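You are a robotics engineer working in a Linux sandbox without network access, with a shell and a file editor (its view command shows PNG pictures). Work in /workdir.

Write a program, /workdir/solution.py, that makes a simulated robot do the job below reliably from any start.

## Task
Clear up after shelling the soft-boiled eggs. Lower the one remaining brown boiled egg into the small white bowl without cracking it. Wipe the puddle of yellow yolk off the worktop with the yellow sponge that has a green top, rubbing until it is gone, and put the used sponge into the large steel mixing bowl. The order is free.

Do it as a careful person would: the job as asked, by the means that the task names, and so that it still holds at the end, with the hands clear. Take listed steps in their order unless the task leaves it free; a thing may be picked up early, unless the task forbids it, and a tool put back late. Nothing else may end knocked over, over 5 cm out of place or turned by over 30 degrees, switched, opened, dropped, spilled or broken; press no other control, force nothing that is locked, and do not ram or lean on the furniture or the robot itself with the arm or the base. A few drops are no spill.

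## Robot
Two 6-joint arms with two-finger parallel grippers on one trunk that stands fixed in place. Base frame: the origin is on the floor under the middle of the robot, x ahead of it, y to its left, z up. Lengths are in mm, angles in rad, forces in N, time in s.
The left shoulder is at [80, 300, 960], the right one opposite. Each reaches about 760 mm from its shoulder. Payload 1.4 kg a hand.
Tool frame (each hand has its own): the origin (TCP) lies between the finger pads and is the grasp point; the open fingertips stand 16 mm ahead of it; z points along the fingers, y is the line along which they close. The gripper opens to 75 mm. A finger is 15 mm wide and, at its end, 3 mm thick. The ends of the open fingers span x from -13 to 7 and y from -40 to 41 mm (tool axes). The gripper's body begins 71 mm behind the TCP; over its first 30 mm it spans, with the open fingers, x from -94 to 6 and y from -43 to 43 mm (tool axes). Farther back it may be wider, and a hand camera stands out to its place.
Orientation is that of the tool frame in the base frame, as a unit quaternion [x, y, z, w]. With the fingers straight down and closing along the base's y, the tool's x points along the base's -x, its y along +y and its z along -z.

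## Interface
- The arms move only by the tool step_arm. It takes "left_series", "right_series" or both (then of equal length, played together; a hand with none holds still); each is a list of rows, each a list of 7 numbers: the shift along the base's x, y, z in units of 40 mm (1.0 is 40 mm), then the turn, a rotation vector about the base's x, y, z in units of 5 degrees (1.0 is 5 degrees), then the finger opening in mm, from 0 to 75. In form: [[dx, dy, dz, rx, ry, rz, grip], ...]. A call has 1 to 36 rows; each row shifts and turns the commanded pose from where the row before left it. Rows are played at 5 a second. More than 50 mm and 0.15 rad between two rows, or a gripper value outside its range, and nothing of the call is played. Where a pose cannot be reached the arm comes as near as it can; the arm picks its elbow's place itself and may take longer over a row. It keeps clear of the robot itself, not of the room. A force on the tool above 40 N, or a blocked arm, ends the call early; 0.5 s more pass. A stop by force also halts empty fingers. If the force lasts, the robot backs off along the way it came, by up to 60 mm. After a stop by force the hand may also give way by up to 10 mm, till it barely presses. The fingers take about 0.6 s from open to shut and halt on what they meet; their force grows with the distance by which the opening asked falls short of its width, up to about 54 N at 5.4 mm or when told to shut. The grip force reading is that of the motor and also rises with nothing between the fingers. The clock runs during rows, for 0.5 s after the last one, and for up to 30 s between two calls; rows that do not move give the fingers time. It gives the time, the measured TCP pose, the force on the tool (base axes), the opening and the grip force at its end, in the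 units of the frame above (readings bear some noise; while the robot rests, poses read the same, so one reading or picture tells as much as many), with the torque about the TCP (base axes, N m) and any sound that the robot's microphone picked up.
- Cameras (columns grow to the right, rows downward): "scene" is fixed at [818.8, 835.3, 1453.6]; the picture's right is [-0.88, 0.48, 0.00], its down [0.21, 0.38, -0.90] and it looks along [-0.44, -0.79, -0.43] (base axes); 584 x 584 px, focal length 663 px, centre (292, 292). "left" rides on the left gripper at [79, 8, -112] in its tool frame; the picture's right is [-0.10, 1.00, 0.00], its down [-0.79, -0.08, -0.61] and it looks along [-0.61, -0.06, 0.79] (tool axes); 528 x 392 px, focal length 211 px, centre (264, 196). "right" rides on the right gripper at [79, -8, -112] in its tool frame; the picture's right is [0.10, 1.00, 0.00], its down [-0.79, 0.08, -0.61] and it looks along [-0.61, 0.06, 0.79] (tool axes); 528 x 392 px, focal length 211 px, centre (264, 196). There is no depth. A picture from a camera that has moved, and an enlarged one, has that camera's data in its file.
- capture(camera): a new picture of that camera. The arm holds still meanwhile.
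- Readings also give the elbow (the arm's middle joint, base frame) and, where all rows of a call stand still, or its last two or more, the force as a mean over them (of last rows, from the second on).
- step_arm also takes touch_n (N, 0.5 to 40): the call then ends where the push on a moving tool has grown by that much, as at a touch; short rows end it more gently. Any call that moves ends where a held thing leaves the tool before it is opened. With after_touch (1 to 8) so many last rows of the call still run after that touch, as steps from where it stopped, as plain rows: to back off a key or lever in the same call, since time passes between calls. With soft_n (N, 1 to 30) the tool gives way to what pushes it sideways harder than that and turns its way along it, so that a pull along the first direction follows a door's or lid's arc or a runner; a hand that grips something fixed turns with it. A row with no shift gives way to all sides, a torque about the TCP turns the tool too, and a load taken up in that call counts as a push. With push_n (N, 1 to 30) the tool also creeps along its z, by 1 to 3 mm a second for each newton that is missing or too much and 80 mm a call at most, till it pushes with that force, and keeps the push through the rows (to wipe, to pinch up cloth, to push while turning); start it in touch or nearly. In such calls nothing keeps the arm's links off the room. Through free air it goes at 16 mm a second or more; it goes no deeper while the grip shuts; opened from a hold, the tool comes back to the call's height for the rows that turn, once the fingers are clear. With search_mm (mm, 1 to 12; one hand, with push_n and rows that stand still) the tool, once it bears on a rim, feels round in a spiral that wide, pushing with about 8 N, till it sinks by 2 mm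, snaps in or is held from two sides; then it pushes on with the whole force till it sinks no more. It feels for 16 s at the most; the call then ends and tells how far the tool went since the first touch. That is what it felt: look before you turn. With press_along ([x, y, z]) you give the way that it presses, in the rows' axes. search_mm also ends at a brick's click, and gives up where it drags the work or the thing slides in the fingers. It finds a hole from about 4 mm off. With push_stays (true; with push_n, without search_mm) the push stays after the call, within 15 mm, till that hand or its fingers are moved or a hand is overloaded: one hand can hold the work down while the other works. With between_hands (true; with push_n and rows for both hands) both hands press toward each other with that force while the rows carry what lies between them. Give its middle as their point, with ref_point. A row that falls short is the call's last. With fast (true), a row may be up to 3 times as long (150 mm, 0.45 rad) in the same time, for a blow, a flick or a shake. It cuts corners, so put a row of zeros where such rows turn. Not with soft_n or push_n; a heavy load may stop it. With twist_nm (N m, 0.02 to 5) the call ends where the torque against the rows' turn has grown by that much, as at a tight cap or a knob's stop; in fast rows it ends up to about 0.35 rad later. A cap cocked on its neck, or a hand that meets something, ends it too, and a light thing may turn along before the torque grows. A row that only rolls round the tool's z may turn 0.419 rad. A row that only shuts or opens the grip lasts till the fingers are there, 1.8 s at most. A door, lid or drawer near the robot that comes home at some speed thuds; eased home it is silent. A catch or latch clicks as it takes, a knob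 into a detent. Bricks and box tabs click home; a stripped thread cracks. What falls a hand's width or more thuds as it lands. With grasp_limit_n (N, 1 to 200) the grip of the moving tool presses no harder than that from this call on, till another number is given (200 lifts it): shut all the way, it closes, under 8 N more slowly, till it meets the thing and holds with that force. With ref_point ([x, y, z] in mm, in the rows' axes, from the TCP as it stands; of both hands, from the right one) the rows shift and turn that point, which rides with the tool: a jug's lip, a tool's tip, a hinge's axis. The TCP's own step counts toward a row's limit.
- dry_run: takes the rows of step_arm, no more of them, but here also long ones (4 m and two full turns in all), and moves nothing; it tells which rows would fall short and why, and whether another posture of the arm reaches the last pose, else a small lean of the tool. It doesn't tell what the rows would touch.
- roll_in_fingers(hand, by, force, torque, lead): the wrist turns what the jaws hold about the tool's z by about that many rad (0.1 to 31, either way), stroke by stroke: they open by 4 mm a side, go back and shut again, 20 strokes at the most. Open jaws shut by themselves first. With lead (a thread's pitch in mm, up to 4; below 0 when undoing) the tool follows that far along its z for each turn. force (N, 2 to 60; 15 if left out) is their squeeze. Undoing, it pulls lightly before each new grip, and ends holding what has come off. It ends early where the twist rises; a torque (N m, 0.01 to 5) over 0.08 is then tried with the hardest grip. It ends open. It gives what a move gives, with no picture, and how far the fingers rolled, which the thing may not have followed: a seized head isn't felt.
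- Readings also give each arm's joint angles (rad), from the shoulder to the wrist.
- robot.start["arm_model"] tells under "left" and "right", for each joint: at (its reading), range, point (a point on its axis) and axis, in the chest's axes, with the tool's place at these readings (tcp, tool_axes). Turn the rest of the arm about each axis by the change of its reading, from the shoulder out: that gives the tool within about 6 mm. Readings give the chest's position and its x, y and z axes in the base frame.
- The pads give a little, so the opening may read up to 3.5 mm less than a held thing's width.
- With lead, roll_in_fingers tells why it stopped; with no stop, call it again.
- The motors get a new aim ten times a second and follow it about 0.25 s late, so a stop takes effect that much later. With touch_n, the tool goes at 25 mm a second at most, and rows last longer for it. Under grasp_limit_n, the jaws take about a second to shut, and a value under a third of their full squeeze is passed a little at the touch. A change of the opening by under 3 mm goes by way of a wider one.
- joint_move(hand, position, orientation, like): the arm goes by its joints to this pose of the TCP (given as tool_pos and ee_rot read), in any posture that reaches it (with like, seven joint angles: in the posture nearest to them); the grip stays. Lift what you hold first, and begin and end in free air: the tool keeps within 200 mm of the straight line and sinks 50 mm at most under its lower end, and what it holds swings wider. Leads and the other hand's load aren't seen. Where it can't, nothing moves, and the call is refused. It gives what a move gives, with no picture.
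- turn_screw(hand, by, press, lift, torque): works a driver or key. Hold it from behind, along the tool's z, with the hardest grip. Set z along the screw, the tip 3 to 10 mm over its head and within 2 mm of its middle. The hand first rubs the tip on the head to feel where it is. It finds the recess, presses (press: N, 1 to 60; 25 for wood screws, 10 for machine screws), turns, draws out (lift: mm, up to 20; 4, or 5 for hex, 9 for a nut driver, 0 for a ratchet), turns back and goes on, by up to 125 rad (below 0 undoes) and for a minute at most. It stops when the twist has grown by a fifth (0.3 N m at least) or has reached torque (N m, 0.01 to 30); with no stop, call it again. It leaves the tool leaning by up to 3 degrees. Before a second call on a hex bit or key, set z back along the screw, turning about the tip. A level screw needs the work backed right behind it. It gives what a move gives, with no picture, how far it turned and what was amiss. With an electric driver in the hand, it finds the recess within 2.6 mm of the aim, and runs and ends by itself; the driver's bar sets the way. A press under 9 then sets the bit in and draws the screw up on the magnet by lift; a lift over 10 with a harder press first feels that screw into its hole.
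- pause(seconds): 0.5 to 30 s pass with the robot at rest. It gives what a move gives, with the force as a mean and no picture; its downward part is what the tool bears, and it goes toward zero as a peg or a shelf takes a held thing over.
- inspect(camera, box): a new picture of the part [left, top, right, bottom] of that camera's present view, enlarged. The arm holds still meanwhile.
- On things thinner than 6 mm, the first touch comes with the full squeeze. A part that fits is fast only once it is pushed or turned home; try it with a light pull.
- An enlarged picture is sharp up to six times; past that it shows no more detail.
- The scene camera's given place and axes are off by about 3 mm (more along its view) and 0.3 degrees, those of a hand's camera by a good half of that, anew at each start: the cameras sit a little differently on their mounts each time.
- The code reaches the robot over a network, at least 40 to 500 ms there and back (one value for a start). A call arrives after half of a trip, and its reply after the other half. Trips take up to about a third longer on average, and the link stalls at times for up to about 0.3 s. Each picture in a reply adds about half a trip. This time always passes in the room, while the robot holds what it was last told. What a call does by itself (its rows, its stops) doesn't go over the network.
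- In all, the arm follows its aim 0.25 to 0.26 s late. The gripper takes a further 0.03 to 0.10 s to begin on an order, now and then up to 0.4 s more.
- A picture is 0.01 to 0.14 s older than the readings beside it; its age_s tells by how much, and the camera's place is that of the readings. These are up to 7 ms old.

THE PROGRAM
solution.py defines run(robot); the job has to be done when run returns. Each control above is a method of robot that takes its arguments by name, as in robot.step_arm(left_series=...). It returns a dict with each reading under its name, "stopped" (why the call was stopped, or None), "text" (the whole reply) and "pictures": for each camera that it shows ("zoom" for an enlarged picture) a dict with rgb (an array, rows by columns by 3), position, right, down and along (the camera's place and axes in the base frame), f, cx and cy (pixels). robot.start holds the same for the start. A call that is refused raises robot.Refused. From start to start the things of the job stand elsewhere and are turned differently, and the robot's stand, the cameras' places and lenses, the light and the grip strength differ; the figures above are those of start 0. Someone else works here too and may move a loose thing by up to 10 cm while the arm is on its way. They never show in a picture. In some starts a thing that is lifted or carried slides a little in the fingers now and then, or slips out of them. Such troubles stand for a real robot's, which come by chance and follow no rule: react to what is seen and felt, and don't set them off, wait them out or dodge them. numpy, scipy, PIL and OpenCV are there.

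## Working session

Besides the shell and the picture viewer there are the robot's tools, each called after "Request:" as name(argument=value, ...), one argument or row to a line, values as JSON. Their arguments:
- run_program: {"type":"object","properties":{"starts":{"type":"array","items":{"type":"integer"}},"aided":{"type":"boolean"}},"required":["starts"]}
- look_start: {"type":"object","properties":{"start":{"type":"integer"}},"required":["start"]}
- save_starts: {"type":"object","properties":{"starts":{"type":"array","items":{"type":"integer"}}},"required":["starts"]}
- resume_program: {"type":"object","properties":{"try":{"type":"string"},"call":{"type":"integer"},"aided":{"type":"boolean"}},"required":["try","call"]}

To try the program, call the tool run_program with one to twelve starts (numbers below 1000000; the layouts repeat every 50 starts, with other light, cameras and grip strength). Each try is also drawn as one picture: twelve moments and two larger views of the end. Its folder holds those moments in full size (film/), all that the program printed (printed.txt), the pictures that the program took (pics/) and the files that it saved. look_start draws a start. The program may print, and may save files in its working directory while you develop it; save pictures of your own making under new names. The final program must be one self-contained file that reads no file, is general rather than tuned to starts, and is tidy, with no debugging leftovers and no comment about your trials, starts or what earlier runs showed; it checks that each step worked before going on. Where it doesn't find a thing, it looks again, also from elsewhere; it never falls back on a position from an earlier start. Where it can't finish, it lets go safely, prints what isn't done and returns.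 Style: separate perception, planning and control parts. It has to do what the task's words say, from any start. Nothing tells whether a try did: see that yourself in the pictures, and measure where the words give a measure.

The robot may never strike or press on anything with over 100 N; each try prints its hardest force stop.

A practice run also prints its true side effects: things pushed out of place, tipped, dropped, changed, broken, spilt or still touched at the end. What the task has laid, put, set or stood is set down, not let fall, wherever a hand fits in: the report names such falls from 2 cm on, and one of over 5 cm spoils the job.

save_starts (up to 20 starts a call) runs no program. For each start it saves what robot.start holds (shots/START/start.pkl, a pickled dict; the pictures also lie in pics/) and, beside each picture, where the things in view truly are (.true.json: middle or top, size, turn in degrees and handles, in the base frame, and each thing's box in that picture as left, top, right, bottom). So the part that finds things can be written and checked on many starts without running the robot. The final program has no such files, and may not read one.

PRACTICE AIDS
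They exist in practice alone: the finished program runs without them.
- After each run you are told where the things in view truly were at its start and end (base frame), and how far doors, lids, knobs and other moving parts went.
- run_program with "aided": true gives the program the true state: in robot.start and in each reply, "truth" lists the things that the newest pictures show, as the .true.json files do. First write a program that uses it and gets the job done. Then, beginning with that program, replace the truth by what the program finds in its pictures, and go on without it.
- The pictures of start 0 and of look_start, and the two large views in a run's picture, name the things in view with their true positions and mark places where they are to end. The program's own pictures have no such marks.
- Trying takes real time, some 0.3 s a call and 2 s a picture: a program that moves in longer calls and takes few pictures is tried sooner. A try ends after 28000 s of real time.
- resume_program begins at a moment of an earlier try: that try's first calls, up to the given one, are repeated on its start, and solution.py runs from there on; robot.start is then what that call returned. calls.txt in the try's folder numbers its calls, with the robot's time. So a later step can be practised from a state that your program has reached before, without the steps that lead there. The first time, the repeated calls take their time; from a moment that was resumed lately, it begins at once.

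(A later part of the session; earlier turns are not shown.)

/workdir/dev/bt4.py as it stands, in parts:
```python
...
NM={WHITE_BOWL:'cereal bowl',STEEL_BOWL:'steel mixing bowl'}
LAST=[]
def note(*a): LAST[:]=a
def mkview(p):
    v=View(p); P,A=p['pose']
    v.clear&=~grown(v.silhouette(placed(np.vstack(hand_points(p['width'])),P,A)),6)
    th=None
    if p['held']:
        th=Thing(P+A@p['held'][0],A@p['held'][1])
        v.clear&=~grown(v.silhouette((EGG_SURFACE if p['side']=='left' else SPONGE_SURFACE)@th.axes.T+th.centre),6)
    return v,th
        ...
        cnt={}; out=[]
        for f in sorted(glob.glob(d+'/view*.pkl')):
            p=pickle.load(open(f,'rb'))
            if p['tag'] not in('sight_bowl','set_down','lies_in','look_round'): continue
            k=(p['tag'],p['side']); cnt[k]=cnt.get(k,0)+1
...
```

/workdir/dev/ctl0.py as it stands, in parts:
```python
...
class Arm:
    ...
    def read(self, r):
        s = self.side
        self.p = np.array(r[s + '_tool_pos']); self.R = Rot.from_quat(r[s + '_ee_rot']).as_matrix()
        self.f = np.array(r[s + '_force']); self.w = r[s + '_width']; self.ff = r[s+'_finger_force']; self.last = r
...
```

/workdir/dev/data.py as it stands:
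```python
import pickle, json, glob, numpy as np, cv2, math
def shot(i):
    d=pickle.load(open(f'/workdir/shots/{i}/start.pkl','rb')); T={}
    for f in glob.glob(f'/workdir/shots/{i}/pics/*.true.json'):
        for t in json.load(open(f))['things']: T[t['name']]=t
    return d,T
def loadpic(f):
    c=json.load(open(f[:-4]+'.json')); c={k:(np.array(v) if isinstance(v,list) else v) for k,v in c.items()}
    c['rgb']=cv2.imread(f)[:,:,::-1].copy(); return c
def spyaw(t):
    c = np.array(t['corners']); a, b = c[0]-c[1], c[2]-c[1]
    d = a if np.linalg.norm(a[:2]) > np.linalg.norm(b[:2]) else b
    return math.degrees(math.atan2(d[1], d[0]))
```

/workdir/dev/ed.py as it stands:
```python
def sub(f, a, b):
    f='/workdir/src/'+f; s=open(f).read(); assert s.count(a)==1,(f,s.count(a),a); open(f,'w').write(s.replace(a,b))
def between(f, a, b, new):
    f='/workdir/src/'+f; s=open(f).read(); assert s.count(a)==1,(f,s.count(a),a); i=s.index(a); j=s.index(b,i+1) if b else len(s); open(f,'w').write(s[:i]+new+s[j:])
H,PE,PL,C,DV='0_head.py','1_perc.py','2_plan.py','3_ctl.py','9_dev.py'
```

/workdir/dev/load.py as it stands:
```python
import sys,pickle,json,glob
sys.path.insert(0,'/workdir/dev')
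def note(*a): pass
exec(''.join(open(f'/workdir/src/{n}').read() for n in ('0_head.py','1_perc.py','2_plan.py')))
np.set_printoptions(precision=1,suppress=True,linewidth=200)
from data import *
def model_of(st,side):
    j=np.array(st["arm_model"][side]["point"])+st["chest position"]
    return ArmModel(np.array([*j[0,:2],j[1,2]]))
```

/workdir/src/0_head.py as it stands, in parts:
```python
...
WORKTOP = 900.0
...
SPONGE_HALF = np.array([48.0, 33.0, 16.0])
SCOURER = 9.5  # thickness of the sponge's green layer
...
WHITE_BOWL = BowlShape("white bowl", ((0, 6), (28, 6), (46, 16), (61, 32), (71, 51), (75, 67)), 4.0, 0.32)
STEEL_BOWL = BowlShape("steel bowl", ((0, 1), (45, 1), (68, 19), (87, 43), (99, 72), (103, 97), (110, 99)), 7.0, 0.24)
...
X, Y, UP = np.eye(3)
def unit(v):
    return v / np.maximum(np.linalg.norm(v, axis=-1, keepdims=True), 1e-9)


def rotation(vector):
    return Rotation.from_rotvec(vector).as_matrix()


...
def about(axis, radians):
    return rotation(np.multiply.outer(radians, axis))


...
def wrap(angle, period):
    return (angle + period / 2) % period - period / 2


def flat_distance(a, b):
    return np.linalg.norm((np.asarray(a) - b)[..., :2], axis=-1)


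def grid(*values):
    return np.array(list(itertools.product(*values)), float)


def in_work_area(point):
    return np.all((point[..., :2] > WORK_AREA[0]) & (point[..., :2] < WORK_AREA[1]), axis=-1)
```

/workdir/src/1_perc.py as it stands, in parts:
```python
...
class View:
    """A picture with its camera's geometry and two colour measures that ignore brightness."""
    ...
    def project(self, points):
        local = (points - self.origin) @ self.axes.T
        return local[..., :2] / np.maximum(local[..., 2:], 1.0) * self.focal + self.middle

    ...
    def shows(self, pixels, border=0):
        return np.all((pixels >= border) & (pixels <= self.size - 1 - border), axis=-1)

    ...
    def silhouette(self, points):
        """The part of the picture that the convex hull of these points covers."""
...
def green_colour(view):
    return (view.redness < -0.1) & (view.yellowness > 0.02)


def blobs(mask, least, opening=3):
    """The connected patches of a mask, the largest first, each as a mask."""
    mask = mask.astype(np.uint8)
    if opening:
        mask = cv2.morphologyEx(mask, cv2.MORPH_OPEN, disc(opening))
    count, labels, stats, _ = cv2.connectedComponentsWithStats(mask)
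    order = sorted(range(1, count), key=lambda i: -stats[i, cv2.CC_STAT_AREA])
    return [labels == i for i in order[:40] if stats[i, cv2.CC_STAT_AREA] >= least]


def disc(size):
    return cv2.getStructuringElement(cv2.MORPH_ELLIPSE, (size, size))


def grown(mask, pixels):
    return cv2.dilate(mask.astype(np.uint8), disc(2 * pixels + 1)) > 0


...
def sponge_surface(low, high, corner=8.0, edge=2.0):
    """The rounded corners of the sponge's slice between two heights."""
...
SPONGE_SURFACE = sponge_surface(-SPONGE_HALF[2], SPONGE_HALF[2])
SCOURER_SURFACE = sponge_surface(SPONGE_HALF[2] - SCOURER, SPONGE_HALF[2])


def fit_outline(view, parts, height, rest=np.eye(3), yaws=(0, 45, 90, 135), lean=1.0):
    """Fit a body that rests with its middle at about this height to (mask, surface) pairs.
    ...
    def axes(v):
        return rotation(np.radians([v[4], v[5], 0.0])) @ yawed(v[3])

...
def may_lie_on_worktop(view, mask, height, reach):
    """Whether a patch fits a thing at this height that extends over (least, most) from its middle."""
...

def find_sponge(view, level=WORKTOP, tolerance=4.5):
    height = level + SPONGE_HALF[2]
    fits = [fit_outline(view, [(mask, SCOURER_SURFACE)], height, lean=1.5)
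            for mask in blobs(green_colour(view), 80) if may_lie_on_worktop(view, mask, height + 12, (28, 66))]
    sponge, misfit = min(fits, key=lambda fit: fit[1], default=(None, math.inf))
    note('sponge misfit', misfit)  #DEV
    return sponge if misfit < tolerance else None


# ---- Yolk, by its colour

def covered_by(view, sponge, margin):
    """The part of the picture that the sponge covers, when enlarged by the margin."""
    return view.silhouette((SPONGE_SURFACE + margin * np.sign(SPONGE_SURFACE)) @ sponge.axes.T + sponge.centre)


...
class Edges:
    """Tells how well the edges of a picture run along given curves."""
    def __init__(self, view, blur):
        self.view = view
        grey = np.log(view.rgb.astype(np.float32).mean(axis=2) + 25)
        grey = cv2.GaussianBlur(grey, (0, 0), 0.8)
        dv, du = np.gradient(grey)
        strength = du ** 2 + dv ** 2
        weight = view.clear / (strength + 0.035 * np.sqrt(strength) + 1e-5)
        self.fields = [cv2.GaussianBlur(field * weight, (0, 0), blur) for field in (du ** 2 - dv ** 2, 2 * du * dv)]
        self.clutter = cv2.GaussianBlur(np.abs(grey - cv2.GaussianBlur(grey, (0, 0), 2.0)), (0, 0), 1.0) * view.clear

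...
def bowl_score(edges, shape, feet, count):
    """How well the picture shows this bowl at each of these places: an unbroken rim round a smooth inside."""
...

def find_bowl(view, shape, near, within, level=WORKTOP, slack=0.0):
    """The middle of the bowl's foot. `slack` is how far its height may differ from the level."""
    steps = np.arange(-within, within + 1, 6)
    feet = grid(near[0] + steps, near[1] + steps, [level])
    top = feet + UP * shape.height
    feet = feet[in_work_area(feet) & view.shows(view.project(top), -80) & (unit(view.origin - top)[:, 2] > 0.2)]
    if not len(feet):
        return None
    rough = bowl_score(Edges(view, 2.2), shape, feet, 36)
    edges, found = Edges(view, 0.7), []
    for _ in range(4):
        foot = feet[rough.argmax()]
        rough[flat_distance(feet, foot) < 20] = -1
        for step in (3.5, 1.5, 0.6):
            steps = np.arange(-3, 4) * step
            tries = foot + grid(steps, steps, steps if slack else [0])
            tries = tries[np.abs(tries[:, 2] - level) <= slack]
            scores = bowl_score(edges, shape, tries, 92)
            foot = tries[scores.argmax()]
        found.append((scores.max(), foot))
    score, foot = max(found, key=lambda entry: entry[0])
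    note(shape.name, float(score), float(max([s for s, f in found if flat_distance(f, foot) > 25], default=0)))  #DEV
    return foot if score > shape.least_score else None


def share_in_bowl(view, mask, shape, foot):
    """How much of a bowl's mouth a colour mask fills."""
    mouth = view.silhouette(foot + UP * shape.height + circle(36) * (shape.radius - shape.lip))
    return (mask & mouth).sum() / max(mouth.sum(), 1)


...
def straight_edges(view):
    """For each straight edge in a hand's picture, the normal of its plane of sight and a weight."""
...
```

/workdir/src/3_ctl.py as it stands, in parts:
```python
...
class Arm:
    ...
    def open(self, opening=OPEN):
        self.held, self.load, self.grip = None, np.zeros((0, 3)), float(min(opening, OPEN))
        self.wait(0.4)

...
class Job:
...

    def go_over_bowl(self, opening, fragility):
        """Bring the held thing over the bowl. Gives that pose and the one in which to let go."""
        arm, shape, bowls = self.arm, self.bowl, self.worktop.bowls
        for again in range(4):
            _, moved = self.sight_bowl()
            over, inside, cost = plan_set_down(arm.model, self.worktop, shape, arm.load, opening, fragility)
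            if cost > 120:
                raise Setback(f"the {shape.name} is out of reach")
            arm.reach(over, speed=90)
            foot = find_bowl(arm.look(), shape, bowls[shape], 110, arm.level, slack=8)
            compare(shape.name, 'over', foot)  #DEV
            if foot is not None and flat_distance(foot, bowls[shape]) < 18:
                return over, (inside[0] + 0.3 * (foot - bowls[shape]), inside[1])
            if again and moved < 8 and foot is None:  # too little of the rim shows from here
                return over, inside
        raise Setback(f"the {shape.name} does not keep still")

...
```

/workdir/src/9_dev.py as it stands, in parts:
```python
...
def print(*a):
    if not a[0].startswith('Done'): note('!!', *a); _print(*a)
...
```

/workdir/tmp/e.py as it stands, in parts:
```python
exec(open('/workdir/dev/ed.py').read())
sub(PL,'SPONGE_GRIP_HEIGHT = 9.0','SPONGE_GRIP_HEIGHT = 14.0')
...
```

View /workdir/m.png

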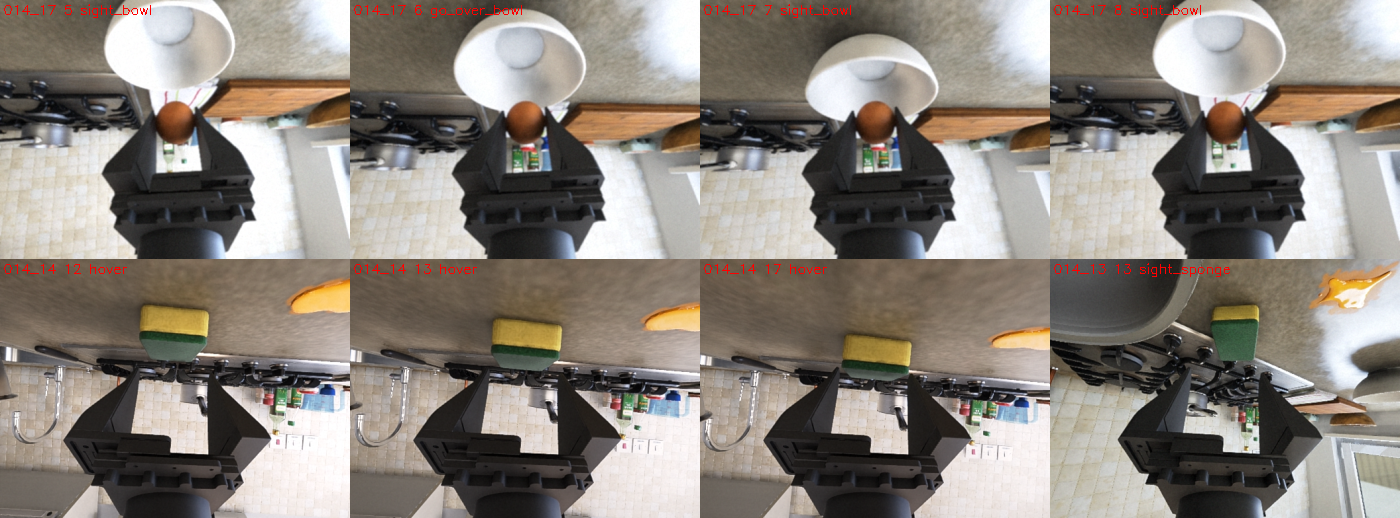

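```bash
cd /workdir && cat > dev/bt5.py <<'E'
import sys; sys.argv.append('none')
exec(open('/workdir/dev/bt4.py').read())
for d in sorted(glob.glob('runs/014_*')):
    out=[]
    for f in sorted(glob.glob(d+'/view*.pkl')):
        p=pickle.load(open(f,'rb'))
        if p['tag'] not in('sight_bowl','go_over_bowl'): continue
        s=WHITE_BOWL if p['side']=='left' else STEEL_BOWL; c=np.array(p['truth'][NM[s]]['centre'])
        v,th=mkview(p); best=(0,None)
        for lv in (888,900,912):
            g=find_bowl(v,s,c,40,lv,8)
            if LAST[1]>best[0]: best=(LAST[1],g)
        out.append(f"{p['side'][0]}{p['tag'][:1]}:{best[0]:.2f}"+('--' if best[1] is None else str(np.round(best[1]-(c[0],c[1],900)).astype(int)).replace('  ',' ')))
    print(d[5:],' '.join(out))
E
export OMP_NUM_THREADS=1; python3 dev/bt5.py
cat > dev/ym.py <<'E'
exec(open('/workdir/dev/load.py').read())
ims=[]
for f in ['014_start14/view13','014_start13/view13','014_start6/view12','014_start9/view11','014_start10/view10','014_start11/view10','014_start12/view11','014_start15/view10','014_start16/view10','014_start17/view14','013_start5/view10','013_start8/view11']:
    p=pickle.load(open(f'runs/{f}.pkl','rb')); v=View(p); s=find_sponge(v)
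    if s is None: continue
    m=v.silhouette(sponge_surface(-16,5)@s.axes.T+s.centre)&~grown(green_colour(v),3); m=~grown(~m,3)
    ring=grown(covered_by(v,s,3),8)&~covered_by(v,s,3)
    P=lambda a,k:np.round(np.percentile(a[k],[3,50,97]),2)
    np.set_printoptions(precision=2)
    print(f[4:11],'Y r',P(v.redness,m),'y',P(v.yellowness,m),'v',P(v.value,m),'| ring r',P(v.redness,ring),'y',P(v.yellowness,ring),'v',P(v.value,ring))
E
python3 dev/ym.py
```

```text
014_start10 ls:0.45[ 0 -1 -3] lg:0.46[ 0 0 -3] ls:0.44[ 0 -4 -4] rs:0.36[ 2 -10 10] rg:0.38[ 8 -11 20] rs:0.39[-10 -8 -11] rs:0.50[-4 -5 16] rs:0.38[ 2 -5 8]
014_start11 ls:0.54[ 0 3 -1] lg:0.53[ 1 3 -1] ls:0.51[ 0 2 -1] rs:0.38[ 4 0 -2] rg:0.38[3 0 1] rs:0.41[3 2 1]
014_start12 ls:0.42[-2 0 12] lg:0.47[ 2 0 12] ls:0.47[-2 0 11] rs:0.45[ 20  2 -20] rg:0.32[ 8  1 -14] rs:0.47[16 3 10]
014_start13 ls:0.49[-3 0 -2] lg:0.47[-2 0 -1] ls:0.47[-1 -1 -3]
014_start14 ls:0.47[-4 0 2] lg:0.48[-2 -2 1] ls:0.45[-5 -3 4] rs:0.46[14 0 -1] rg:0.37[ 7 -6 0] rs:0.43[2 0 6]
014_start15 ls:0.47[1 5 2] lg:0.47[1 4 0] ls:0.50[2 3 1] rs:0.40[ 2 -5 6] rg:0.42[ 6 -11 -4] rs:0.43[ 4 -2 2]
014_start16 ls:0.42[-2 3 8] lg:0.45[0 4 8] ls:0.43[-2 1 8] rs:0.45[ 7 1 -5] rg:0.35[ 9 -2 -14] rs:0.45[ 8 4 -9]
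014_start17 ls:0.41[ 4 1 -8] lg:0.22-- ls:0.38[16 1 20] ls:0.45[ 2 1 -6] lg:0.42[ -6 -3 -20] ls:0.44[ 8 1 10] rs:0.34[ 6 -6 -6] rg:0.35[ 6 -6 -6] rs:0.41[ 8 -3 -10]
014_start6 ls:0.57[-1 2 -6] lg:0.26-- ls:0.20-- ls:0.57[-1 -1 -6] lg:0.13-- ls:0.41[16 0 20] ls:0.54[ 0 -2 -8] rs:0.46[ 2 -2 4] rg:0.28[ 7 -3 1] rs:0.28[-39 -4 -20] rs:0.42[ 2 -1 8]
014_start9 ls:0.46[ 1 0 -1] lg:0.45[ 3 -1 0] ls:0.49[ 3 0 -2] rs:0.48[ 3 -6 5] rg:0.36[ 3 -6 4] rs:0.47[ 4 -6 1]
start14 Y r [0.12 0.18 0.2 ] y [0.44 0.46 0.48] v [0.57 0.72 0.84] | ring r [-0.1   0.12  0.2 ] y [-0.01  0.12  0.48] v [0.1  0.43 0.73]
start13 Y r [0.14 0.16 0.17] y [0.49 0.51 0.54] v [0.44 0.54 0.69] | ring r [-0.02  0.08  0.15] y [-0.02  0.15  0.28] v [0.07 0.32 0.62]
start6/ Y r [0.04 0.06 0.07] y [0.42 0.44 0.45] v [0.76 0.83 0.86] | ring r [-0.07  0.03  0.1 ] y [-0.17  0.03  0.37] v [0.09 0.27 0.52]
start11 Y r [0.06 0.21 0.22] y [0.43 0.48 0.5 ] v [0.43 0.51 0.94] | ring r [0.05 0.13 0.18] y [0.02 0.16 0.26] v [0.21 0.41 0.68]
start12 Y r [0.08 0.14 0.16] y [0.47 0.5  0.52] v [0.52 0.59 0.78] | ring r [0.07 0.1  0.14] y [0.15 0.19 0.29] v [0.24 0.36 0.46]
start15 Y r [0.13 0.14 0.15] y [0.46 0.48 0.5 ] v [0.35 0.52 0.69] | ring r [-0.03  0.06  0.21] y [-0.06  0.09  0.25] v [0.21 0.51 0.93]
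start16 Y r [0.08 0.11 0.16] y [0.47 0.49 0.51] v [0.7  0.79 0.84] | ring r [0.08 0.11 0.16] y [0.13 0.16 0.31] v [0.26 0.41 0.49]
start17 Y r [0.08 0.14 0.16] y [0.47 0.49 0.52] v [0.51 0.64 0.76] | ring r [0.04 0.09 0.14] y [0.05 0.16 0.28] v [0.22 0.33 0.5 ]
start5/ Y r [0.12 0.16 0.17] y [0.45 0.46 0.48] v [0.64 0.73 0.8 ] | ring r [0.01 0.12 0.16] y [-0.06  0.14  0.25] v [0.12 0.35 0.51]
start8/ Y r [0.1  0.16 0.2 ] y [0.45 0.47 0.49] v [0.56 0.71 0.79] | ring r [0.09 0.13 0.17] y [0.07 0.15 0.28] v [0.23 0.38 0.47]
```

```bash
cd /workdir && cat > /tmp/e3.py <<'E'
exec(open('/workdir/dev/ed.py').read())
sub(PE,'''        weight = view.clear / (strength''','''        weight = view.clear * max(1, blur / 1.6) / (strength''')
between(PE,'def find_bowl(','def share_in_bowl','''def find_bowl(view, shape, near, within, level=WORKTOP, slack=0.0):
    """The middle of the bowl's foot. `slack` is how far its height may differ from the level."""
    steps = np.arange(-within, within + 1, 7)
    feet = grid(near[0] + steps, near[1] + steps, level + np.unique([-0.55 * slack, 0, 0.55 * slack]))
    top = feet + UP * shape.height
    feet = feet[in_work_area(feet) & view.shows(view.project(top), -80) & (unit(view.origin - top)[:, 2] > 0.2)]
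    if not len(feet):
        return None
    pixels_per_mm = view.focal / np.linalg.norm(view.origin - (*near[:2], level + shape.height))
    stages = [(step, Edges(view, np.clip(0.5 + 0.5 * step * pixels_per_mm, 0.7, 7))) for step in (7, 3.5, 1.5, 0.5)]
    rough, found = bowl_score(stages[0][1], shape, feet, 36), []
    for _ in range(4):
        foot = feet[rough.argmax()]
        rough[np.linalg.norm(feet - foot, axis=1) < 16] = -1
        for step, edges in stages[1:]:
            steps = np.arange(-3, 4) * step
            tries = foot + grid(steps, steps, steps if slack else [0])
            tries = tries[np.abs(tries[:, 2] - level) <= slack]
            scores = bowl_score(edges, shape, tries, 92)
            foot = tries[scores.argmax()]
        found.append((scores.max(), foot))
    score, foot = max(found, key=lambda entry: entry[0])
    note(shape.name, float(score), float(max([s for s, f in found if flat_distance(f, foot) > 25], default=0)))  #DEV
    return foot if score > shape.least_score else None


''')
s=open('/workdir/src/3_ctl.py').read().replace('slack=8','slack=15'); open('/workdir/src/3_ctl.py','w').write(s)
E
python3 /tmp/e3.py; cat > dev/bt5.py <<'E'
import sys; RUNS=sys.argv[1:]; sys.argv[1]='none'
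exec(open('/workdir/dev/bt4.py').read())
for d in sorted(sum((glob.glob(f'runs/{r}') for r in RUNS),[])):
    out=[]
    for f in sorted(glob.glob(d+'/view*.pkl')):
        p=pickle.load(open(f,'rb'))
        if p['tag'] not in('sight_bowl','go_over_bowl'): continue
        s=WHITE_BOWL if p['side']=='left' else STEEL_BOWL; c=np.array(p['truth'][NM[s]]['centre'])
        v,th=mkview(p); t=time.time(); g=find_bowl(v,s,c+(9,-5,0),140,p['level'],15); t=time.time()-t
        out.append(f"{p['side'][0]}{p['tag'][:1]}:{LAST[1]:.2f}/{LAST[2]:.2f}".replace('0.','')+('--' if g is None else str(np.round(g-(c[0],c[1],900)).astype(int)).replace('  ',' ').replace('[ ','[')))
    print(d[5:],' '.join(out),round(t,1))
E
export OMP_NUM_THREADS=1; python3 dev/bt4.py scene > /tmp/a &  python3 dev/bt5.py '014_*'; wait; python3 - <<'E'
import re
for l in open('/tmp/a'):
    a=re.findall(r'(\d+):([\d.]+)/([-\d.]+) (\S+)',l); print(sorted(a,key=lambda x:x[1])[:4],max(a,key=lambda x:float(x[2])),max(a,key=lambda x:int(x[3].replace('--','0'))))
E
```

```text
014_start10 ls:44/17[-1 -1 -2] lg:46/15[0 0 -3] ls:43/18[0 -4 -5] rs:36/00[2 -10 10] rg:38/18[8 -10 20] rs:34/24[-24 -6 -5] rs:50/00[-4 -4 16] rs:40/00[2 -5 11] 0.4
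014_start11 ls:54/15[0 3 -1] lg:52/18[1 2 -1] ls:50/16[0 2 -1] rs:38/00[4 0 -2] rg:39/11[7 -6 -4] rs:41/00[4 2 1] 0.4
014_start12 ls:42/13[-2 0 11] lg:47/00[2 0 12] ls:47/17[-2 0 11] rs:44/00[6  4 -10] rg:32/01[8  1 -13] rs:46/00[16 3 10] 0.4
014_start13 ls:49/14[-2 0 -2] lg:47/18[-2 0 -1] ls:46/17[-2 -1 -2] 0.4
014_start14 ls:47/18[-4 0 2] lg:47/17[-2 -2 1] ls:44/16[-3 0 2] rs:46/00[14 0 -2] rg:37/00[8 -6 0] rs:43/00[2 0 6] 0.4
014_start15 ls:47/19[1 4 2] lg:47/22[2 4 0] ls:49/19[2 2 0] rs:40/00[7 -10  2] rg:41/00[7 -11 -3] rs:43/00[4 -2 2] 0.4
014_start16 ls:41/20[-2 2 7] lg:44/19[0 4 8] ls:43/18[-2 2 8] rs:44/00[7 1 -4] rg:36/03[4  4 -11] rs:44/00[8 4 -9] 0.4
014_start17 ls:41/20[4 1 -7] lg:24/18-- ls:35/20[20 2 15] ls:44/20[2 1 -6] lg:12/00-- ls:43/18[8 1 10] rs:34/19[6 -6 -6] rg:35/11[6 -6 -5] rs:40/00[2 2 -5] 0.4
014_start6 ls:57/17[-1 2 -6] lg:22/11-- ls:20/18-- ls:57/22[-1 -2 -6] lg:19/14-- ls:32/17-- ls:54/23[0 -2 -8] rs:46/00[2 -2 4] rg:28/00[8 -4 2] rs:23/18-- rs:41/00[2 -1 5] 0.4
014_start9 ls:45/16[2 0 -1] lg:44/17[3 -2 0] ls:48/17[2 0 -2] rs:48/00[3 -6 5] rg:36/08[7 -12  0] rs:47/00[4 -6 1] 0.4
[('10', '0.38', '0.16', '2'), ('3', '0.45', '0.23', '4'), ('4', '0.47', '0.13', '17'), ('12', '0.47', '0.10', '8')] ('35', '0.57', '0.27', '15') ('30', '0.50', '0.16', '26')
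[('9', '0.13', '0.11', '--'), ('39', '0.27', '0.15', '20'), ('10', '0.28', '0.10', '5'), ('28', '0.29', '0.16', '13')] ('36', '0.39', '0.17', '14') ('26', '0.38', '0.11', '31')
```

```bash
cd /workdir && python3 - <<'E'
exec(open('/workdir/dev/load.py').read())
for d in sorted(glob.glob('runs/014_*')):
    out=[]
    for f in sorted(glob.glob(d+'/view*.pkl')):
        p=pickle.load(open(f,'rb')); P,A=p['pose']
        e=p['position']-P-A@np.array([79,8 if p['side']=='left' else -8,-112])
        out.append(f"{p['side'][0]}{p['tag'][0]}{p['tag'].split('_')[-1][0]}{e[2]:+.0f}" if np.linalg.norm(e)>2.5 else '.')
    print(d[5:],' '.join(out))
E
cat runs/014_start17/pics/02*_left.json | head -c 1500
```

```text
014_start10 . . . . . . . . . . . . . . . . . . . . . . . . . . . . . . .
014_start11 . . . . . . . . . . . . . . . . . . . . . . . . .
014_start12 . . . . . . . . . . . . . . . . . . . . . . . . . .
014_start13 . . . . . . . . . . . . . . . . . . . . . . . . . . . . . . . . . . . . . . . . . . . . . . . . . . . . . . . . . . .
014_start14 . . . . . . . . . . . . . rhh-3 . . . . . . . . . . . . . . . . . . . . . .
014_start15 . . . . . . . . . . . . . . . . . . . . . . .
014_start16 . . . . . . . . . . . . . . . . . . . . . .
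014_start17 . . . . . . . . . . lsb-4 . . . . . . . . . . . . . . .
014_start6 lhh-4 lhh-2 lhh-3 . . . . . lgb+3 . . . lsb+1 . . . . . . . . . . . . . . . . lww-0 lww-0 . . rsb-4 .
014_start9 . . . . . . . . . . . . . . . . . . . . . . lww+1 lww+1 lww+1 lww+1 lww+1 lww+1 lww+1 lww+1 lww+1 . . .
{"position": [500.2, 309.9, 981.9], "right": [0.9001, 0.4349, -0.0246], "down": [0.1919, -0.3455, 0.9186], "along": [0.3909, -0.8316, -0.3945], "f": 210.9, "cx": 264.0, "cy": 196.0, "age_s": 0.029}{"position": [442.5, 400.5, 1075.7], "right": [-0.1418, 0.9896, 0.0256], "down": [0.2098, 0.0048, 0.9777], "along": [0.9674, 0.1441, -0.2082], "f": 210.9, "cx": 264.0, "cy": 196.0, "age_s": 0.041}{"position": [451.4, 401.0, 1060.1], "right": [-0.1449, 0.9894, 0.0039], "down": [0.4295, 0.0593, 0.9012], "along": [0.8914, 0.1323, -0.4335], "f": 210.9, "cx": 264.0, "cy": 196.0, "age_s": 0.024}{"position": [454.0, 401.9, 1061.8], "right": [-0.1452, 0.9892, 0.0218], "down": [0.2464, 0.0149, 0.9691], "along": [0.9582, 0.1461, -0.2459], "f": 210.9, "cx": 264.0, "cy": 196.0, "age_s": 0.049}
```

```bash
cd /workdir && cat > dev/ori.py <<'E'
import sys; RUNS=sys.argv[1:]; sys.argv[1]='none'
exec(open('/workdir/dev/bt4.py').read())
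for d in RUNS:
    print(d)
    for f in sorted(glob.glob(f'runs/{d}/view*.pkl')):
        p=pickle.load(open(f,'rb'))
        if p['f']>300: continue
        v,th=mkview(p); n,w=straight_edges(v); P,A=p['pose']
        def res(r):
            s=np.abs(n@rotation(r).T).min(1)*w/0.012; return s/np.sqrt(1+s**2)
        turns=np.radians(grid(*[np.arange(-6,6.1,1)]*3)); votes=np.exp(-(np.abs(rotation(turns)@n.T).min(axis=1)/0.018)**2)@w
        r=least_squares(res,turns[votes.argmax()],x_scale=.01).x
        t=p['truth'].get('boiled egg' if p['side']=='left' else 'sponge')
        print(' ',f[-6:-4],p['side'][0],p['tag'][:10],'t%.0f'%np.degrees(np.arccos(-A[2,2])),len(n),np.degrees(r)@A,'' if th is None else t['centre']-th.centre)
E
python3 dev/ori.py 014_start17 014_start10
```

```text
014_start17
  00 l hover t34 153 [-1.1 -2.2  0.3] 
  01 l hover t30 137 [ 0.1  0.3 -0. ] 
  02 l egg_off_gr t30 127 [0.  0.2 0.2] 
  03 l egg_off_gr t30 120 [1.9 1.1 1. ] 
  04 l egg_off_gr t29 124 [ 0.6  0.1 -0.2] 
  05 l sight_bowl t43 200 [-0.6  0.8 -0.1] [-0.3  1.3  6.4]
  06 l go_over_bo t29 188 [ 1.2 -4.1  0.7] [10.6  6.  30.6]
  07 l sight_bowl t41 179 [-0.   4.2 -0.4] [-14.1  -0.1 -23.7]
  08 l sight_bowl t42 198 [1.5 0.6 0.8] [0.1 1.4 5.3]
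  09 l go_over_bo t30 182 [-0.9 -3.7 -0.8] [ 6.4  4.2 22.6]
  10 l sight_bowl t41 172 [1.2 3.  0.9] 
  11 r look_round t42 213 [ 0.1  0.2 -0.3] 
  12 r sight_spon t34 186 [0.2 0.3 0.2] 
  13 r hover t42 180 [1.  0.3 0.9] 
  14 r hover t43 158 [-3.  -0.1 -2.3] 
  15 r hover t43 167 [-2.9 -0.3 -2.7] 
  16 r pick_up t42 170 [-0.1  0.5  0.4] 
  17 l watch_yolk t39 181 [ 0.1 -0.2  0.3] 
  23 r sight_bowl t41 178 [-0.2  0.5  0. ] [0.8 0.3 2.2]
  24 r go_over_bo t36 185 [0.5 0.2 0.4] [1.1 0.4 1.6]
  25 r sight_bowl t41 189 [0.3 0.2 0.3] 
014_start10
  00 l hover t28 111 [-1.6 -2.6  1. ] 
  01 l hover t26 92 [ 0.2  1.1 -0.3] 
  02 l hover t29 100 [-0.5 -0.8  0.4] 
  03 l hover t23 100 [ 0.1  0.2 -0.3] 
  04 l hover t32 95 [-0.7  1.   0.8] 
  05 l hover t29 101 [-0.5 -0.5  0.9] 
  06 l egg_off_gr t29 89 [-1.9 -1.8  0.9] 
  07 l egg_off_gr t30 79 [-3.7 -3.9  2.1] 
  08 l egg_off_gr t29 95 [-3.4 -4.4  2. ] 
  09 l sight_bowl t37 160 [-2.7 -1.2 -2.1] [1.6 3.2 5.9]
  10 l go_over_bo t28 146 [0.2 0.7 0.1] [2.  3.3 2.9]
  11 l sight_bowl t41 184 [-0.1  0.2 -0.2] 
  12 r look_round t34 242 [ 0.1  0.4 -0.7] 
  13 r sight_spon t39 205 [0.7 0.4 0.4] 
  14 r sight_spon t40 200 [0.3 0.2 0.2] 
  15 r hover t47 222 [-0.9 -0.1 -0.8] 
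  16 r hover t46 194 [-0.1  0.  -0.2] 
  17 r hover t46 192 [-0.4 -0.  -0.4] 
  18 r pick_up t47 168 [ 0.1  0.4 -0.1] 
  19 l watch_yolk t39 181 [ 0.2 -0.1  0.1] 
  26 r sight_bowl t41 175 [-0.3  0.8 -0. ] [  3.2   2.7 -13. ]
  27 r go_over_bo t37 173 [0.7 1.6 0.4] [ -3.    3.5 -25.9]
  28 r sight_bowl t40 188 [-0.8 -3.   0.1] 
  29 r sight_bowl t40 170 [-0.3 -0.1 -0.1] 
  30 r sight_bowl t41 168 [-0.1  0.   0.4] 
```

```bash
cd /workdir && ls runs/014_start17/pics | grep 'left.png' | head -9 | tr '\n' ' '; cat > solution.py <<'E'
import numpy as np
np.set_printoptions(precision=0, suppress=True)
def run(robot):
    def watch(tag, r, n):
        t0=r['clock']; out=[f"{tag}: read {r['left_tool_pos'][2]:.0f} |"]
        for _ in range(n):
            c=robot.capture(camera='left')
            e=[t for t in c['truth'] if t['name']=='boiled egg'][0]['centre']
            out.append(f"{c.get('clock',t0)-t0:.2f}s cam{c['pictures']['left']['position'][2]:.0f} egg{e[2]:.0f}")
        print(' '.join(out))
    def go(dz,ry,prof):
        prof=np.array(prof,float); prof/=prof.sum()
        return robot.step_arm(left_series=[[float(dz*s/100),0,float(dz*s/40),0,float(ry*s/5),0,0] for s in prof])
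    watch('down2',go(-25,12,[1,1]),9)
    watch('up2',go(25,-12,[1,1]),9)
    watch('down6',go(-25,12,[1,2,3,3,2,1]),5)
    watch('up6',go(25,-12,[1,2,3,3,2,1]),5)
E
```

```text
000_left.png 008_left.png 011_left.png 013_left.png 015_left.png 020_left.png 024_left.png 026_left.png 028_left.png 
```

Request:
resume_program(
  try="014_start17",
  call=24,
  aided=true,
)

```text
start 17: the program ran to its end; ended at 46 s after 32 calls; force stops 0; side effects: boiled egg is still touched; sponge was laid on the spill, not wiped over it; picture: runs/015_start17/film.png
truly, at the start (base frame, mm): boiled egg middle [560.0, 187.0, 920.0], turned -70.0 degrees; cereal bowl middle [596.0, 424.0, 934.0], turned 154.0 degrees; sponge middle [588.0, -93.0, 916.0]; steel mixing bowl middle [602.0, -381.0, 950.0], turned 3.0 degrees; back left burner knob middle [769.0, 147.0, 916.0], turned to 0.0 degrees (shut 0.0, open 150.0); back right burner knob middle [769.0, -117.0, 916.0], turned to 0.0 degrees (shut 0.0, open 150.0); front left burner knob middle [769.0, 81.0, 916.0], turned to 0.0 degrees (shut 0.0, open 150.0); top narrow unit drawer middle [790.0, 475.0, 778.0], slid to 0.0 (shut 0.0, open 660.0); front right burner knob middle [769.0, -51.0, 916.0], turned to 0.0 degrees (shut 0.0, open 150.0)
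truly, at the end (base frame, mm): boiled egg middle [592.0, 423.0, 1008.0], turned 14.0 degrees; cereal bowl middle [596.0, 424.0, 934.0], turned 154.0 degrees; sponge middle [588.0, -93.0, 916.0]; steel mixing bowl middle [602.0, -381.0, 950.0], turned 3.0 degrees; striped tea towel middle [866.0, 480.0, 911.0], its own corners [[738.0, 564.0, 903.0], [733.0, 548.0, 908.0], [736.0, 545.0, 915.0], [751.0, 562.0, 917.0]], 27% lying open; back left burner knob middle [769.0, 147.0, 916.0], turned to 0.0 degrees (shut 0.0, open 150.0); small burner cap middle [898.0, 218.0, 935.0], turned -90.0 degrees; small burner crown middle [898.0, 219.0, 926.0], turned -90.0 degrees; front left burner knob middle [769.0, 81.0, 916.0], turned to 0.0 degrees (shut 0.0, open 150.0)
truly, parts that move: back left burner knob turns from 0 (shut) to 150 (open) degrees: 0 at the start, 0 to 0 on the way, 0 at the end; back right burner knob turns from 0 (shut) to 150 (open) degrees: 0 at the start, 0 to 0 on the way, 0 at the end; front left burner knob turns from 0 (shut) to 150 (open) degrees: 0 at the start, 0 to 0 on the way, 0 at the end; top narrow unit drawer slides from 0 (shut) to 660 (open) mm: 0 at the start, 0 to 0 on the way, 0 at the end; front right burner knob turns from 0 (shut) to 150 (open) degrees: 0 at the start, 0 to 0 on the way, 0 at the end; middle burner knob turns from 0 (shut) to 150 (open) degrees: 0 at the start, 0 to 0 on the way, 0 at the end; top wide unit pan drawer slides from 0 (shut) to 660 (open) mm: 0 at the start, 0 to 0 on the way, 0 at the end; second narrow unit drawer slides from 0 (shut) to 660 (open) mm: 0 at the start, 0 to 0 on the way, 0 at the end
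down2: read 992 | 0.00s cam1054 egg1010 0.00s cam1048 egg1007 0.00s cam1055 egg1013 0.00s cam1059 egg1013 0.00s cam1059 egg1006 0.00s cam1058 egg996 0.00s cam1058 egg991 0.00s cam1057 egg991 0.00s cam1057 egg991
up2: read 1025 | 0.00s cam1062 egg997 0.00s cam1064 egg993 0.00s cam1059 egg988 0.00s cam1060 egg997 0.00s cam1059 egg1005 0.00s cam1057 egg1011 0.00s cam1058 egg1020 0.00s cam1059 egg1026 0.00s cam1059 egg1026
down6: read 995 | 0.00s cam1060 egg1013 0.00s cam1062 egg1008 0.00s cam1061 egg998 0.00s cam1060 egg994 0.00s cam1060 egg994
up6: read 1004 | 0.00s cam1046 egg996 0.00s cam1048 egg1006 0.00s cam1048 egg1007 0.00s cam1048 egg1008 0.00s cam1048 egg1008
```

```bash
cd /workdir && tail -12 runs/015_start17/calls.txt | tr '\n' ';'; cat > solution.py <<'E'
import numpy as np
np.set_printoptions(precision=2, suppress=True)
def run(robot):
    def watch(tag, r, n):
        out=[f"{tag}: read {r['left_tool_pos'][2]:.0f} {np.array(r['left_joint angles'])[[1,3,4]]} |"]
        for _ in range(n):
            c=robot.capture(camera='left'); p=c['pictures']['left']
            e=[t for t in c['truth'] if t['name']=='boiled egg'][0]['centre']
            tcp=np.array(p['position'])+137*np.array(p['along'])-5.3*np.array(p['down'])
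            out.append(f"{tcp[2]-1000:.0f}/{e[2]-1000:.0f}")
        r=robot.pause(seconds=1)
        print(' '.join(out),'|',r['left_tool_pos'][2],np.array(r['left_joint angles'])[[1,3,4]])
    def go(dx,dz,ry,prof):
        prof=np.array(prof,float); prof/=prof.sum()
        return robot.step_arm(left_series=[[float(dx*s/40),0,float(dz*s/40),0,float(ry*s/5),0,0] for s in prof])
    print(np.array(robot.pause(seconds=1)['left_joint angles'])[[1,3,4]])
    watch('down2',go(-10,-25,12,[1,1]),14)
    watch('up2',go(10,25,-12,[1,1]),14)
    watch('back',go(-100,30,15,[1]*4),10)
    watch('down2',go(0,-30,0,[1,1]),8)
    watch('up2',go(0,30,0,[1,1]),8)
    watch('fwd smooth',go(100,-30,-15,[1,2,3,4,5,5,5,4,3,2,1,0.5]),10)
E
```

```text
45 42.2 s step_arm;46 42.4 s capture;47 42.6 s capture;48 42.8 s capture;49 43.1 s capture;50 43.3 s capture;51 45.2 s step_arm;52 45.4 s capture;53 45.6 s capture;54 45.8 s capture;55 46.0 s capture;56 46.3 s capture;
```

Request:
resume_program(
  try="014_start17",
  call=24,
  aided=true,
)

```text
start 17: the program ran to its end; ended at 69 s after 77 calls; force stops 0; side effects: boiled egg is still touched; sponge was laid on the spill, not wiped over it; picture: runs/016_start17/film.png
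truly, at the start (base frame, mm): boiled egg middle [560.0, 187.0, 920.0], turned -70.0 degrees; cereal bowl middle [596.0, 424.0, 934.0], turned 154.0 degrees; sponge middle [588.0, -93.0, 916.0]; steel mixing bowl middle [602.0, -381.0, 950.0], turned 3.0 degrees; back left burner knob middle [769.0, 147.0, 916.0], turned to 0.0 degrees (shut 0.0, open 150.0); back right burner knob middle [769.0, -117.0, 916.0], turned to 0.0 degrees (shut 0.0, open 150.0); front left burner knob middle [769.0, 81.0, 916.0], turned to 0.0 degrees (shut 0.0, open 150.0); top narrow unit drawer middle [790.0, 475.0, 778.0], slid to 0.0 (shut 0.0, open 660.0); front right burner knob middle [769.0, -51.0, 916.0], turned to 0.0 degrees (shut 0.0, open 150.0)
truly, at the end (base frame, mm): boiled egg middle [591.0, 429.0, 1030.0], turned 14.0 degrees; cereal bowl middle [596.0, 424.0, 934.0], turned 154.0 degrees; sponge middle [588.0, -93.0, 916.0]; steel mixing bowl middle [602.0, -381.0, 950.0], turned 3.0 degrees; striped tea towel middle [866.0, 480.0, 911.0], its own corners [[738.0, 564.0, 903.0], [733.0, 548.0, 908.0], [736.0, 545.0, 915.0], [751.0, 562.0, 917.0]], 27% lying open; back left burner knob middle [769.0, 147.0, 916.0], turned to 0.0 degrees (shut 0.0, open 150.0); small burner cap middle [898.0, 218.0, 935.0], turned -90.0 degrees; small burner crown middle [898.0, 219.0, 926.0], turned -90.0 degrees; front left burner knob middle [769.0, 81.0, 916.0], turned to 0.0 degrees (shut 0.0, open 150.0)
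truly, parts that move: back left burner knob turns from 0 (shut) to 150 (open) degrees: 0 at the start, 0 to 0 on the way, 0 at the end; back right burner knob turns from 0 (shut) to 150 (open) degrees: 0 at the start, 0 to 0 on the way, 0 at the end; front left burner knob turns from 0 (shut) to 150 (open) degrees: 0 at the start, 0 to 0 on the way, 0 at the end; top narrow unit drawer slides from 0 (shut) to 660 (open) mm: 0 at the start, 0 to 0 on the way, 0 at the end; front right burner knob turns from 0 (shut) to 150 (open) degrees: 0 at the start, 0 to 0 on the way, 0 at the end
[0.67 0.84 0.98]
down2: read 991 [0.96 0.39 1.35] | -15/7 -10/18 -4/18 -4/10 -4/3 -4/-4 -6/-7 -6/-7 -6/-7 -6/-7 -6/-7 -6/-7 -6/-7 -6/-7 | 1004.5 [0.97 0.3  1.38]
up2: read 1024 [0.64 0.91 0.9 ] | 26/3 24/3 24/11 24/20 25/28 27/30 27/30 27/30 27/30 27/30 27/30 27/30 27/30 27/30 | 1026.7 [0.62 0.92 0.91]
back: read 1042 [0.53 0.91 1.3 ] | 42/39 42/39 42/39 42/39 42/39 42/39 42/40 42/40 42/40 42/40 | 1041.9 [0.53 0.91 1.3 ]
down2: read 1017 [0.47 1.11 1.16] | 17/14 17/14 17/14 17/14 17/14 17/14 17/14 17/14 | 1016.8 [0.47 1.11 1.16]
up2: read 1053 [0.5  0.92 1.29] | 53/52 53/52 53/52 53/52 53/52 53/52 53/52 53/52 | 1053.4 [0.5  0.92 1.3 ]
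fwd smooth: read 1026 [0.64 0.9  0.93] | 26/30 26/30 26/30 26/30 26/30 26/30 26/30 26/30 26/30 26/30 | 1025.9 [0.64 0.9  0.93]
```

```bash
cd /workdir && cat > /tmp/e4.py <<'E'
exec(open('/workdir/dev/ed.py').read())
sub(PE,'''def blobs(''','''def foam_colour(view):
    return (view.yellowness > 0.36) & (view.yellowness < 0.6) & (view.redness < 0.25)


def sponge_colour(view):
    both = (green_colour(view) | foam_colour(view)).astype(np.uint8)
    return cv2.morphologyEx(both, cv2.MORPH_CLOSE, disc(3)) > 0


def blobs(''')
between(PE,'def find_sponge(','# ---- Yolk','''def likeness(view, sponge, mask, green):
    """The share of a patch's pixels that have the colour which the sponge would give them."""
    whole, scourer, foam = (view.silhouette(surface @ sponge.axes.T + sponge.centre)
                            for surface in (SPONGE_SURFACE, SCOURER_SURFACE, FOAM_SURFACE))
    if (view.origin - sponge.centre) @ sponge.axes[:, 2] < SPONGE_HALF[2] - SCOURER:
        scourer &= ~foam
    return (whole & mask & (scourer == green)).sum() / (whole & view.clear | mask).sum()


def find_sponge(view, level=WORKTOP):
    """The sponge: green side up, or else upside down or on one of its long sides."""
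    green, found = green_colour(view), [(0.6, None)]
    for mask in blobs(sponge_colour(view), 120):
        scourer = blobs(mask & green, 25, opening=2)
        if not scourer or not may_lie_on_worktop(view, mask, level + 24, (30, 70)):
            continue
        for quarters in range(4):
            rest = about(X, quarters * math.pi / 2)
            parts = [(mask, SPONGE_SURFACE)] + ([] if quarters else [(scourer[0], SCOURER_SURFACE)])
            sponge, misfit = fit_outline(view, parts, level + np.abs(rest[2]) @ SPONGE_HALF, rest, lean=1.5)
            if misfit < 4.5:
                found.append((likeness(view, sponge, mask, green), sponge))
                if found[-1][0] > 0.88:
                    break
    note('sponge likeness', *[float(entry[0]) for entry in found[1:]])  #DEV
    return max(found, key=lambda entry: entry[0])[1]


''')
sub(PE,'''SCOURER_SURFACE = sponge_surface(SPONGE_HALF[2] - SCOURER, SPONGE_HALF[2])
''','''SCOURER_SURFACE = sponge_surface(SPONGE_HALF[2] - SCOURER, SPONGE_HALF[2])
FOAM_SURFACE = sponge_surface(-SPONGE_HALF[2], SPONGE_HALF[2] - SCOURER)
''')
E
python3 /tmp/e4.py; cat > dev/st.py <<'E'
import sys; MODE=sys.argv[1]; RUNS=sys.argv[2:]; sys.argv[1]='none'
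exec(open('/workdir/dev/bt4.py').read())
def old(view, level=WORKTOP):
    height = level + SPONGE_HALF[2]
    fits = [fit_outline(view, [(mask, SCOURER_SURFACE)], height, lean=1.5) for mask in blobs(green_colour(view), 80) if may_lie_on_worktop(view, mask, height + 12, (28, 66))]
    return min(fits, key=lambda fit: fit[1], default=(None, math.inf))[0]
fm=lambda s,t:'--' if s is None else '%d,%d,%d;%d'%(*np.round(s.centre-t['centre']),round(wrap(s.yaw-spyaw(t),180)))+('' if s.axes[2,2]>.9 else f' UP{s.axes[2,2]:.0f}')
if MODE=='scene':
    out=[]
    for i in range(40):
        st,T=shot(i); v=View(st['pictures']['scene']); s=find_sponge(v)
        out.append(f"{i}:{max(LAST[1:],default=0):.2f} {fm(s,T['sponge'])}")
    print(' | '.join(out))
else:
  for d in sorted(sum((glob.glob(f'runs/{r}') for r in RUNS),[])):
    out=[]
    for f in sorted(glob.glob(d+'/view*.pkl')):
        p=pickle.load(open(f,'rb'))
        if p['side']!='right' or p['held'] or p['tag'] not in('hover','sight_sponge','look_round') or len(out)>5: continue
        v,_=mkview(p); t=p['truth']['sponge']; s=find_sponge(v)
        out.append(f"{max(LAST[1:],default=0):.2f} {fm(s,t)} ({fm(old(v),t)})")
    print(d[5:],' | '.join(out))
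E
export OMP_NUM_THREADS=1; python3 dev/st.py scene >/tmp/a & python3 dev/st.py hand '014_*'; wait; cat /tmp/a
```

```text
014_start10 0.90 3,17,12;2 (10,18,7;2) | 0.92 1,10,17;0 (5,11,14;0) | 0.90 1,10,17;-1 (8,12,13;1) | 0.93 -1,8,19;0 (2,11,17;0) | 0.93 -2,12,19;0 (0,14,18;-1) | 0.93 -3,12,19;0 (-1,13,19;-1)
014_start11 0.90 6,4,0;1 (10,4,-2;0) | 0.91 6,5,1;1 (9,5,-1;0) | 0.92 3,4,1;1 (6,5,-1;1) | 0.94 3,5,1;1 (6,5,-1;0) | 0.94 4,5,1;0 (6,5,1;0)
014_start12 0.94 5,4,-4;0 (7,3,-5;1) | 0.94 4,2,-3;-1 (6,2,-4;0) | 0.95 2,-2,-4;-1 (3,-4,-6;0) | 0.94 7,-3,1;0 (8,-5,1;0) | 0.95 6,-1,2;0 (7,-2,2;0)
014_start13 0.89 0,11,4;-1 (6,13,-1;0) | 0.93 2,6,5;-1 (5,8,3;0) | 0.92 1,5,8;0 (4,8,6;-1) | 0.93 1,7,6;0 (3,8,5;0) | 0.93 -1,8,4;-1 (2,9,2;0) | 0.93 0,5,5;0 (3,7,3;0)
014_start14 0.00 -- (--) | 0.92 3,7,8;0 (5,8,7;0) | 0.91 3,11,10;1 (7,13,8;0) | 0.92 2,7,9;0 (5,7,8;0) | 0.92 4,5,10;1 (6,5,9;1) | 0.90 4,5,10;2 (50,6,-3;-88)
014_start15 0.00 -- (6,8,0;0) | 0.94 5,4,2;0 (7,5,0;0) | 0.94 6,7,3;0 (6,7,2;0) | 0.95 4,8,3;0 (4,9,3;0) | 0.96 4,8,3;0 (5,9,2;0)
014_start16 0.95 8,6,-4;1 (7,5,-4;1) | 0.93 7,3,-4;2 (9,4,-6;1) | 0.93 8,2,-2;1 (12,1,-3;0) | 0.93 9,0,-3;0 (11,-1,-3;0) | 0.92 9,0,-3;0 (11,-1,-3;0)
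014_start17 0.96 7,5,-3;0 (7,4,-3;0) | 0.92 3,1,0;2 (6,3,-2;0) | 0.94 1,3,1;1 (4,3,-1;1) | 0.93 2,1,1;1 (4,1,0;0) | 0.94 2,1,1;0 (4,1,0;0)
014_start6 0.87 12,10,4;-3 (17,11,1;0) | 0.89 5,6,11;0 (8,7,9;1) | 0.91 4,8,4;-1 (7,9,1;1) | 0.93 3,6,4;0 (5,8,2;0) | 0.92 2,11,4;1 (3,12,4;1) | 0.92 2,11,4;1 (3,12,4;1)
014_start9 0.91 14,7,-1;2 (18,7,-3;2) | 0.88 11,7,1;1 (15,6,-1;0) | 0.92 7,0,6;1 (11,0,4;0) | 0.93 6,3,6;1 (10,4,3;0) | 0.94 5,2,6;1 (9,2,3;0) | 0.94 5,2,5;0 (8,2,4;0)
0:0.90 -5,-2,-2;3 | 1:0.91 9,-10,-3;2 | 2:0.91 1,-2,0;0 | 3:0.88 0,-5,1;4 | 4:0.83 -7,21,-12;6 | 5:0.87 -2,15,-8;1 | 6:0.92 -1,-10,-1;1 | 7:0.87 0,-6,-2;-3 | 8:0.89 1,-8,-3;-1 | 9:0.88 -4,7,-1;-4 | 10:0.91 6,-6,-3;2 | 11:0.73 4,12,-8;-13 | 12:0.91 -5,-15,0;-2 | 13:0.90 -2,-1,1;1 | 14:0.89 -1,7,-2;-5 | 15:0.90 1,1,1;0 | 16:0.89 -8,-4,-2;0 | 17:0.86 2,-1,-6;0 | 18:0.86 0,-3,-3;2 | 19:0.91 0,2,-4;-2 | 20:0.87 4,4,-1;-6 | 21:0.85 -8,4,-7;1 | 22:0.87 -11,5,-6;3 | 23:0.70 3,17,-6;3 | 24:0.86 0,4,-8;-5 | 25:0.88 4,-14,-2;1 | 26:0.88 3,14,-2;-4 | 27:0.89 5,1,-4;-2 | 28:0.91 -4,-2,-3;-1 | 29:0.87 -12,16,-9;1 | 30:0.70 4,-15,0;-67 | 31:0.86 -5,16,-4;-6 | 32:0.91 3,-6,0;2 | 33:0.91 -1,-3,0;0 | 34:0.88 0,5,-5;-3 | 35:0.71 8,10,-10;-2 | 36:0.89 -7,-20,-4;3 | 37:0.46 -- | 38:0.91 6,-11,0;2 | 39:0.79 3,-10,-15;12
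```

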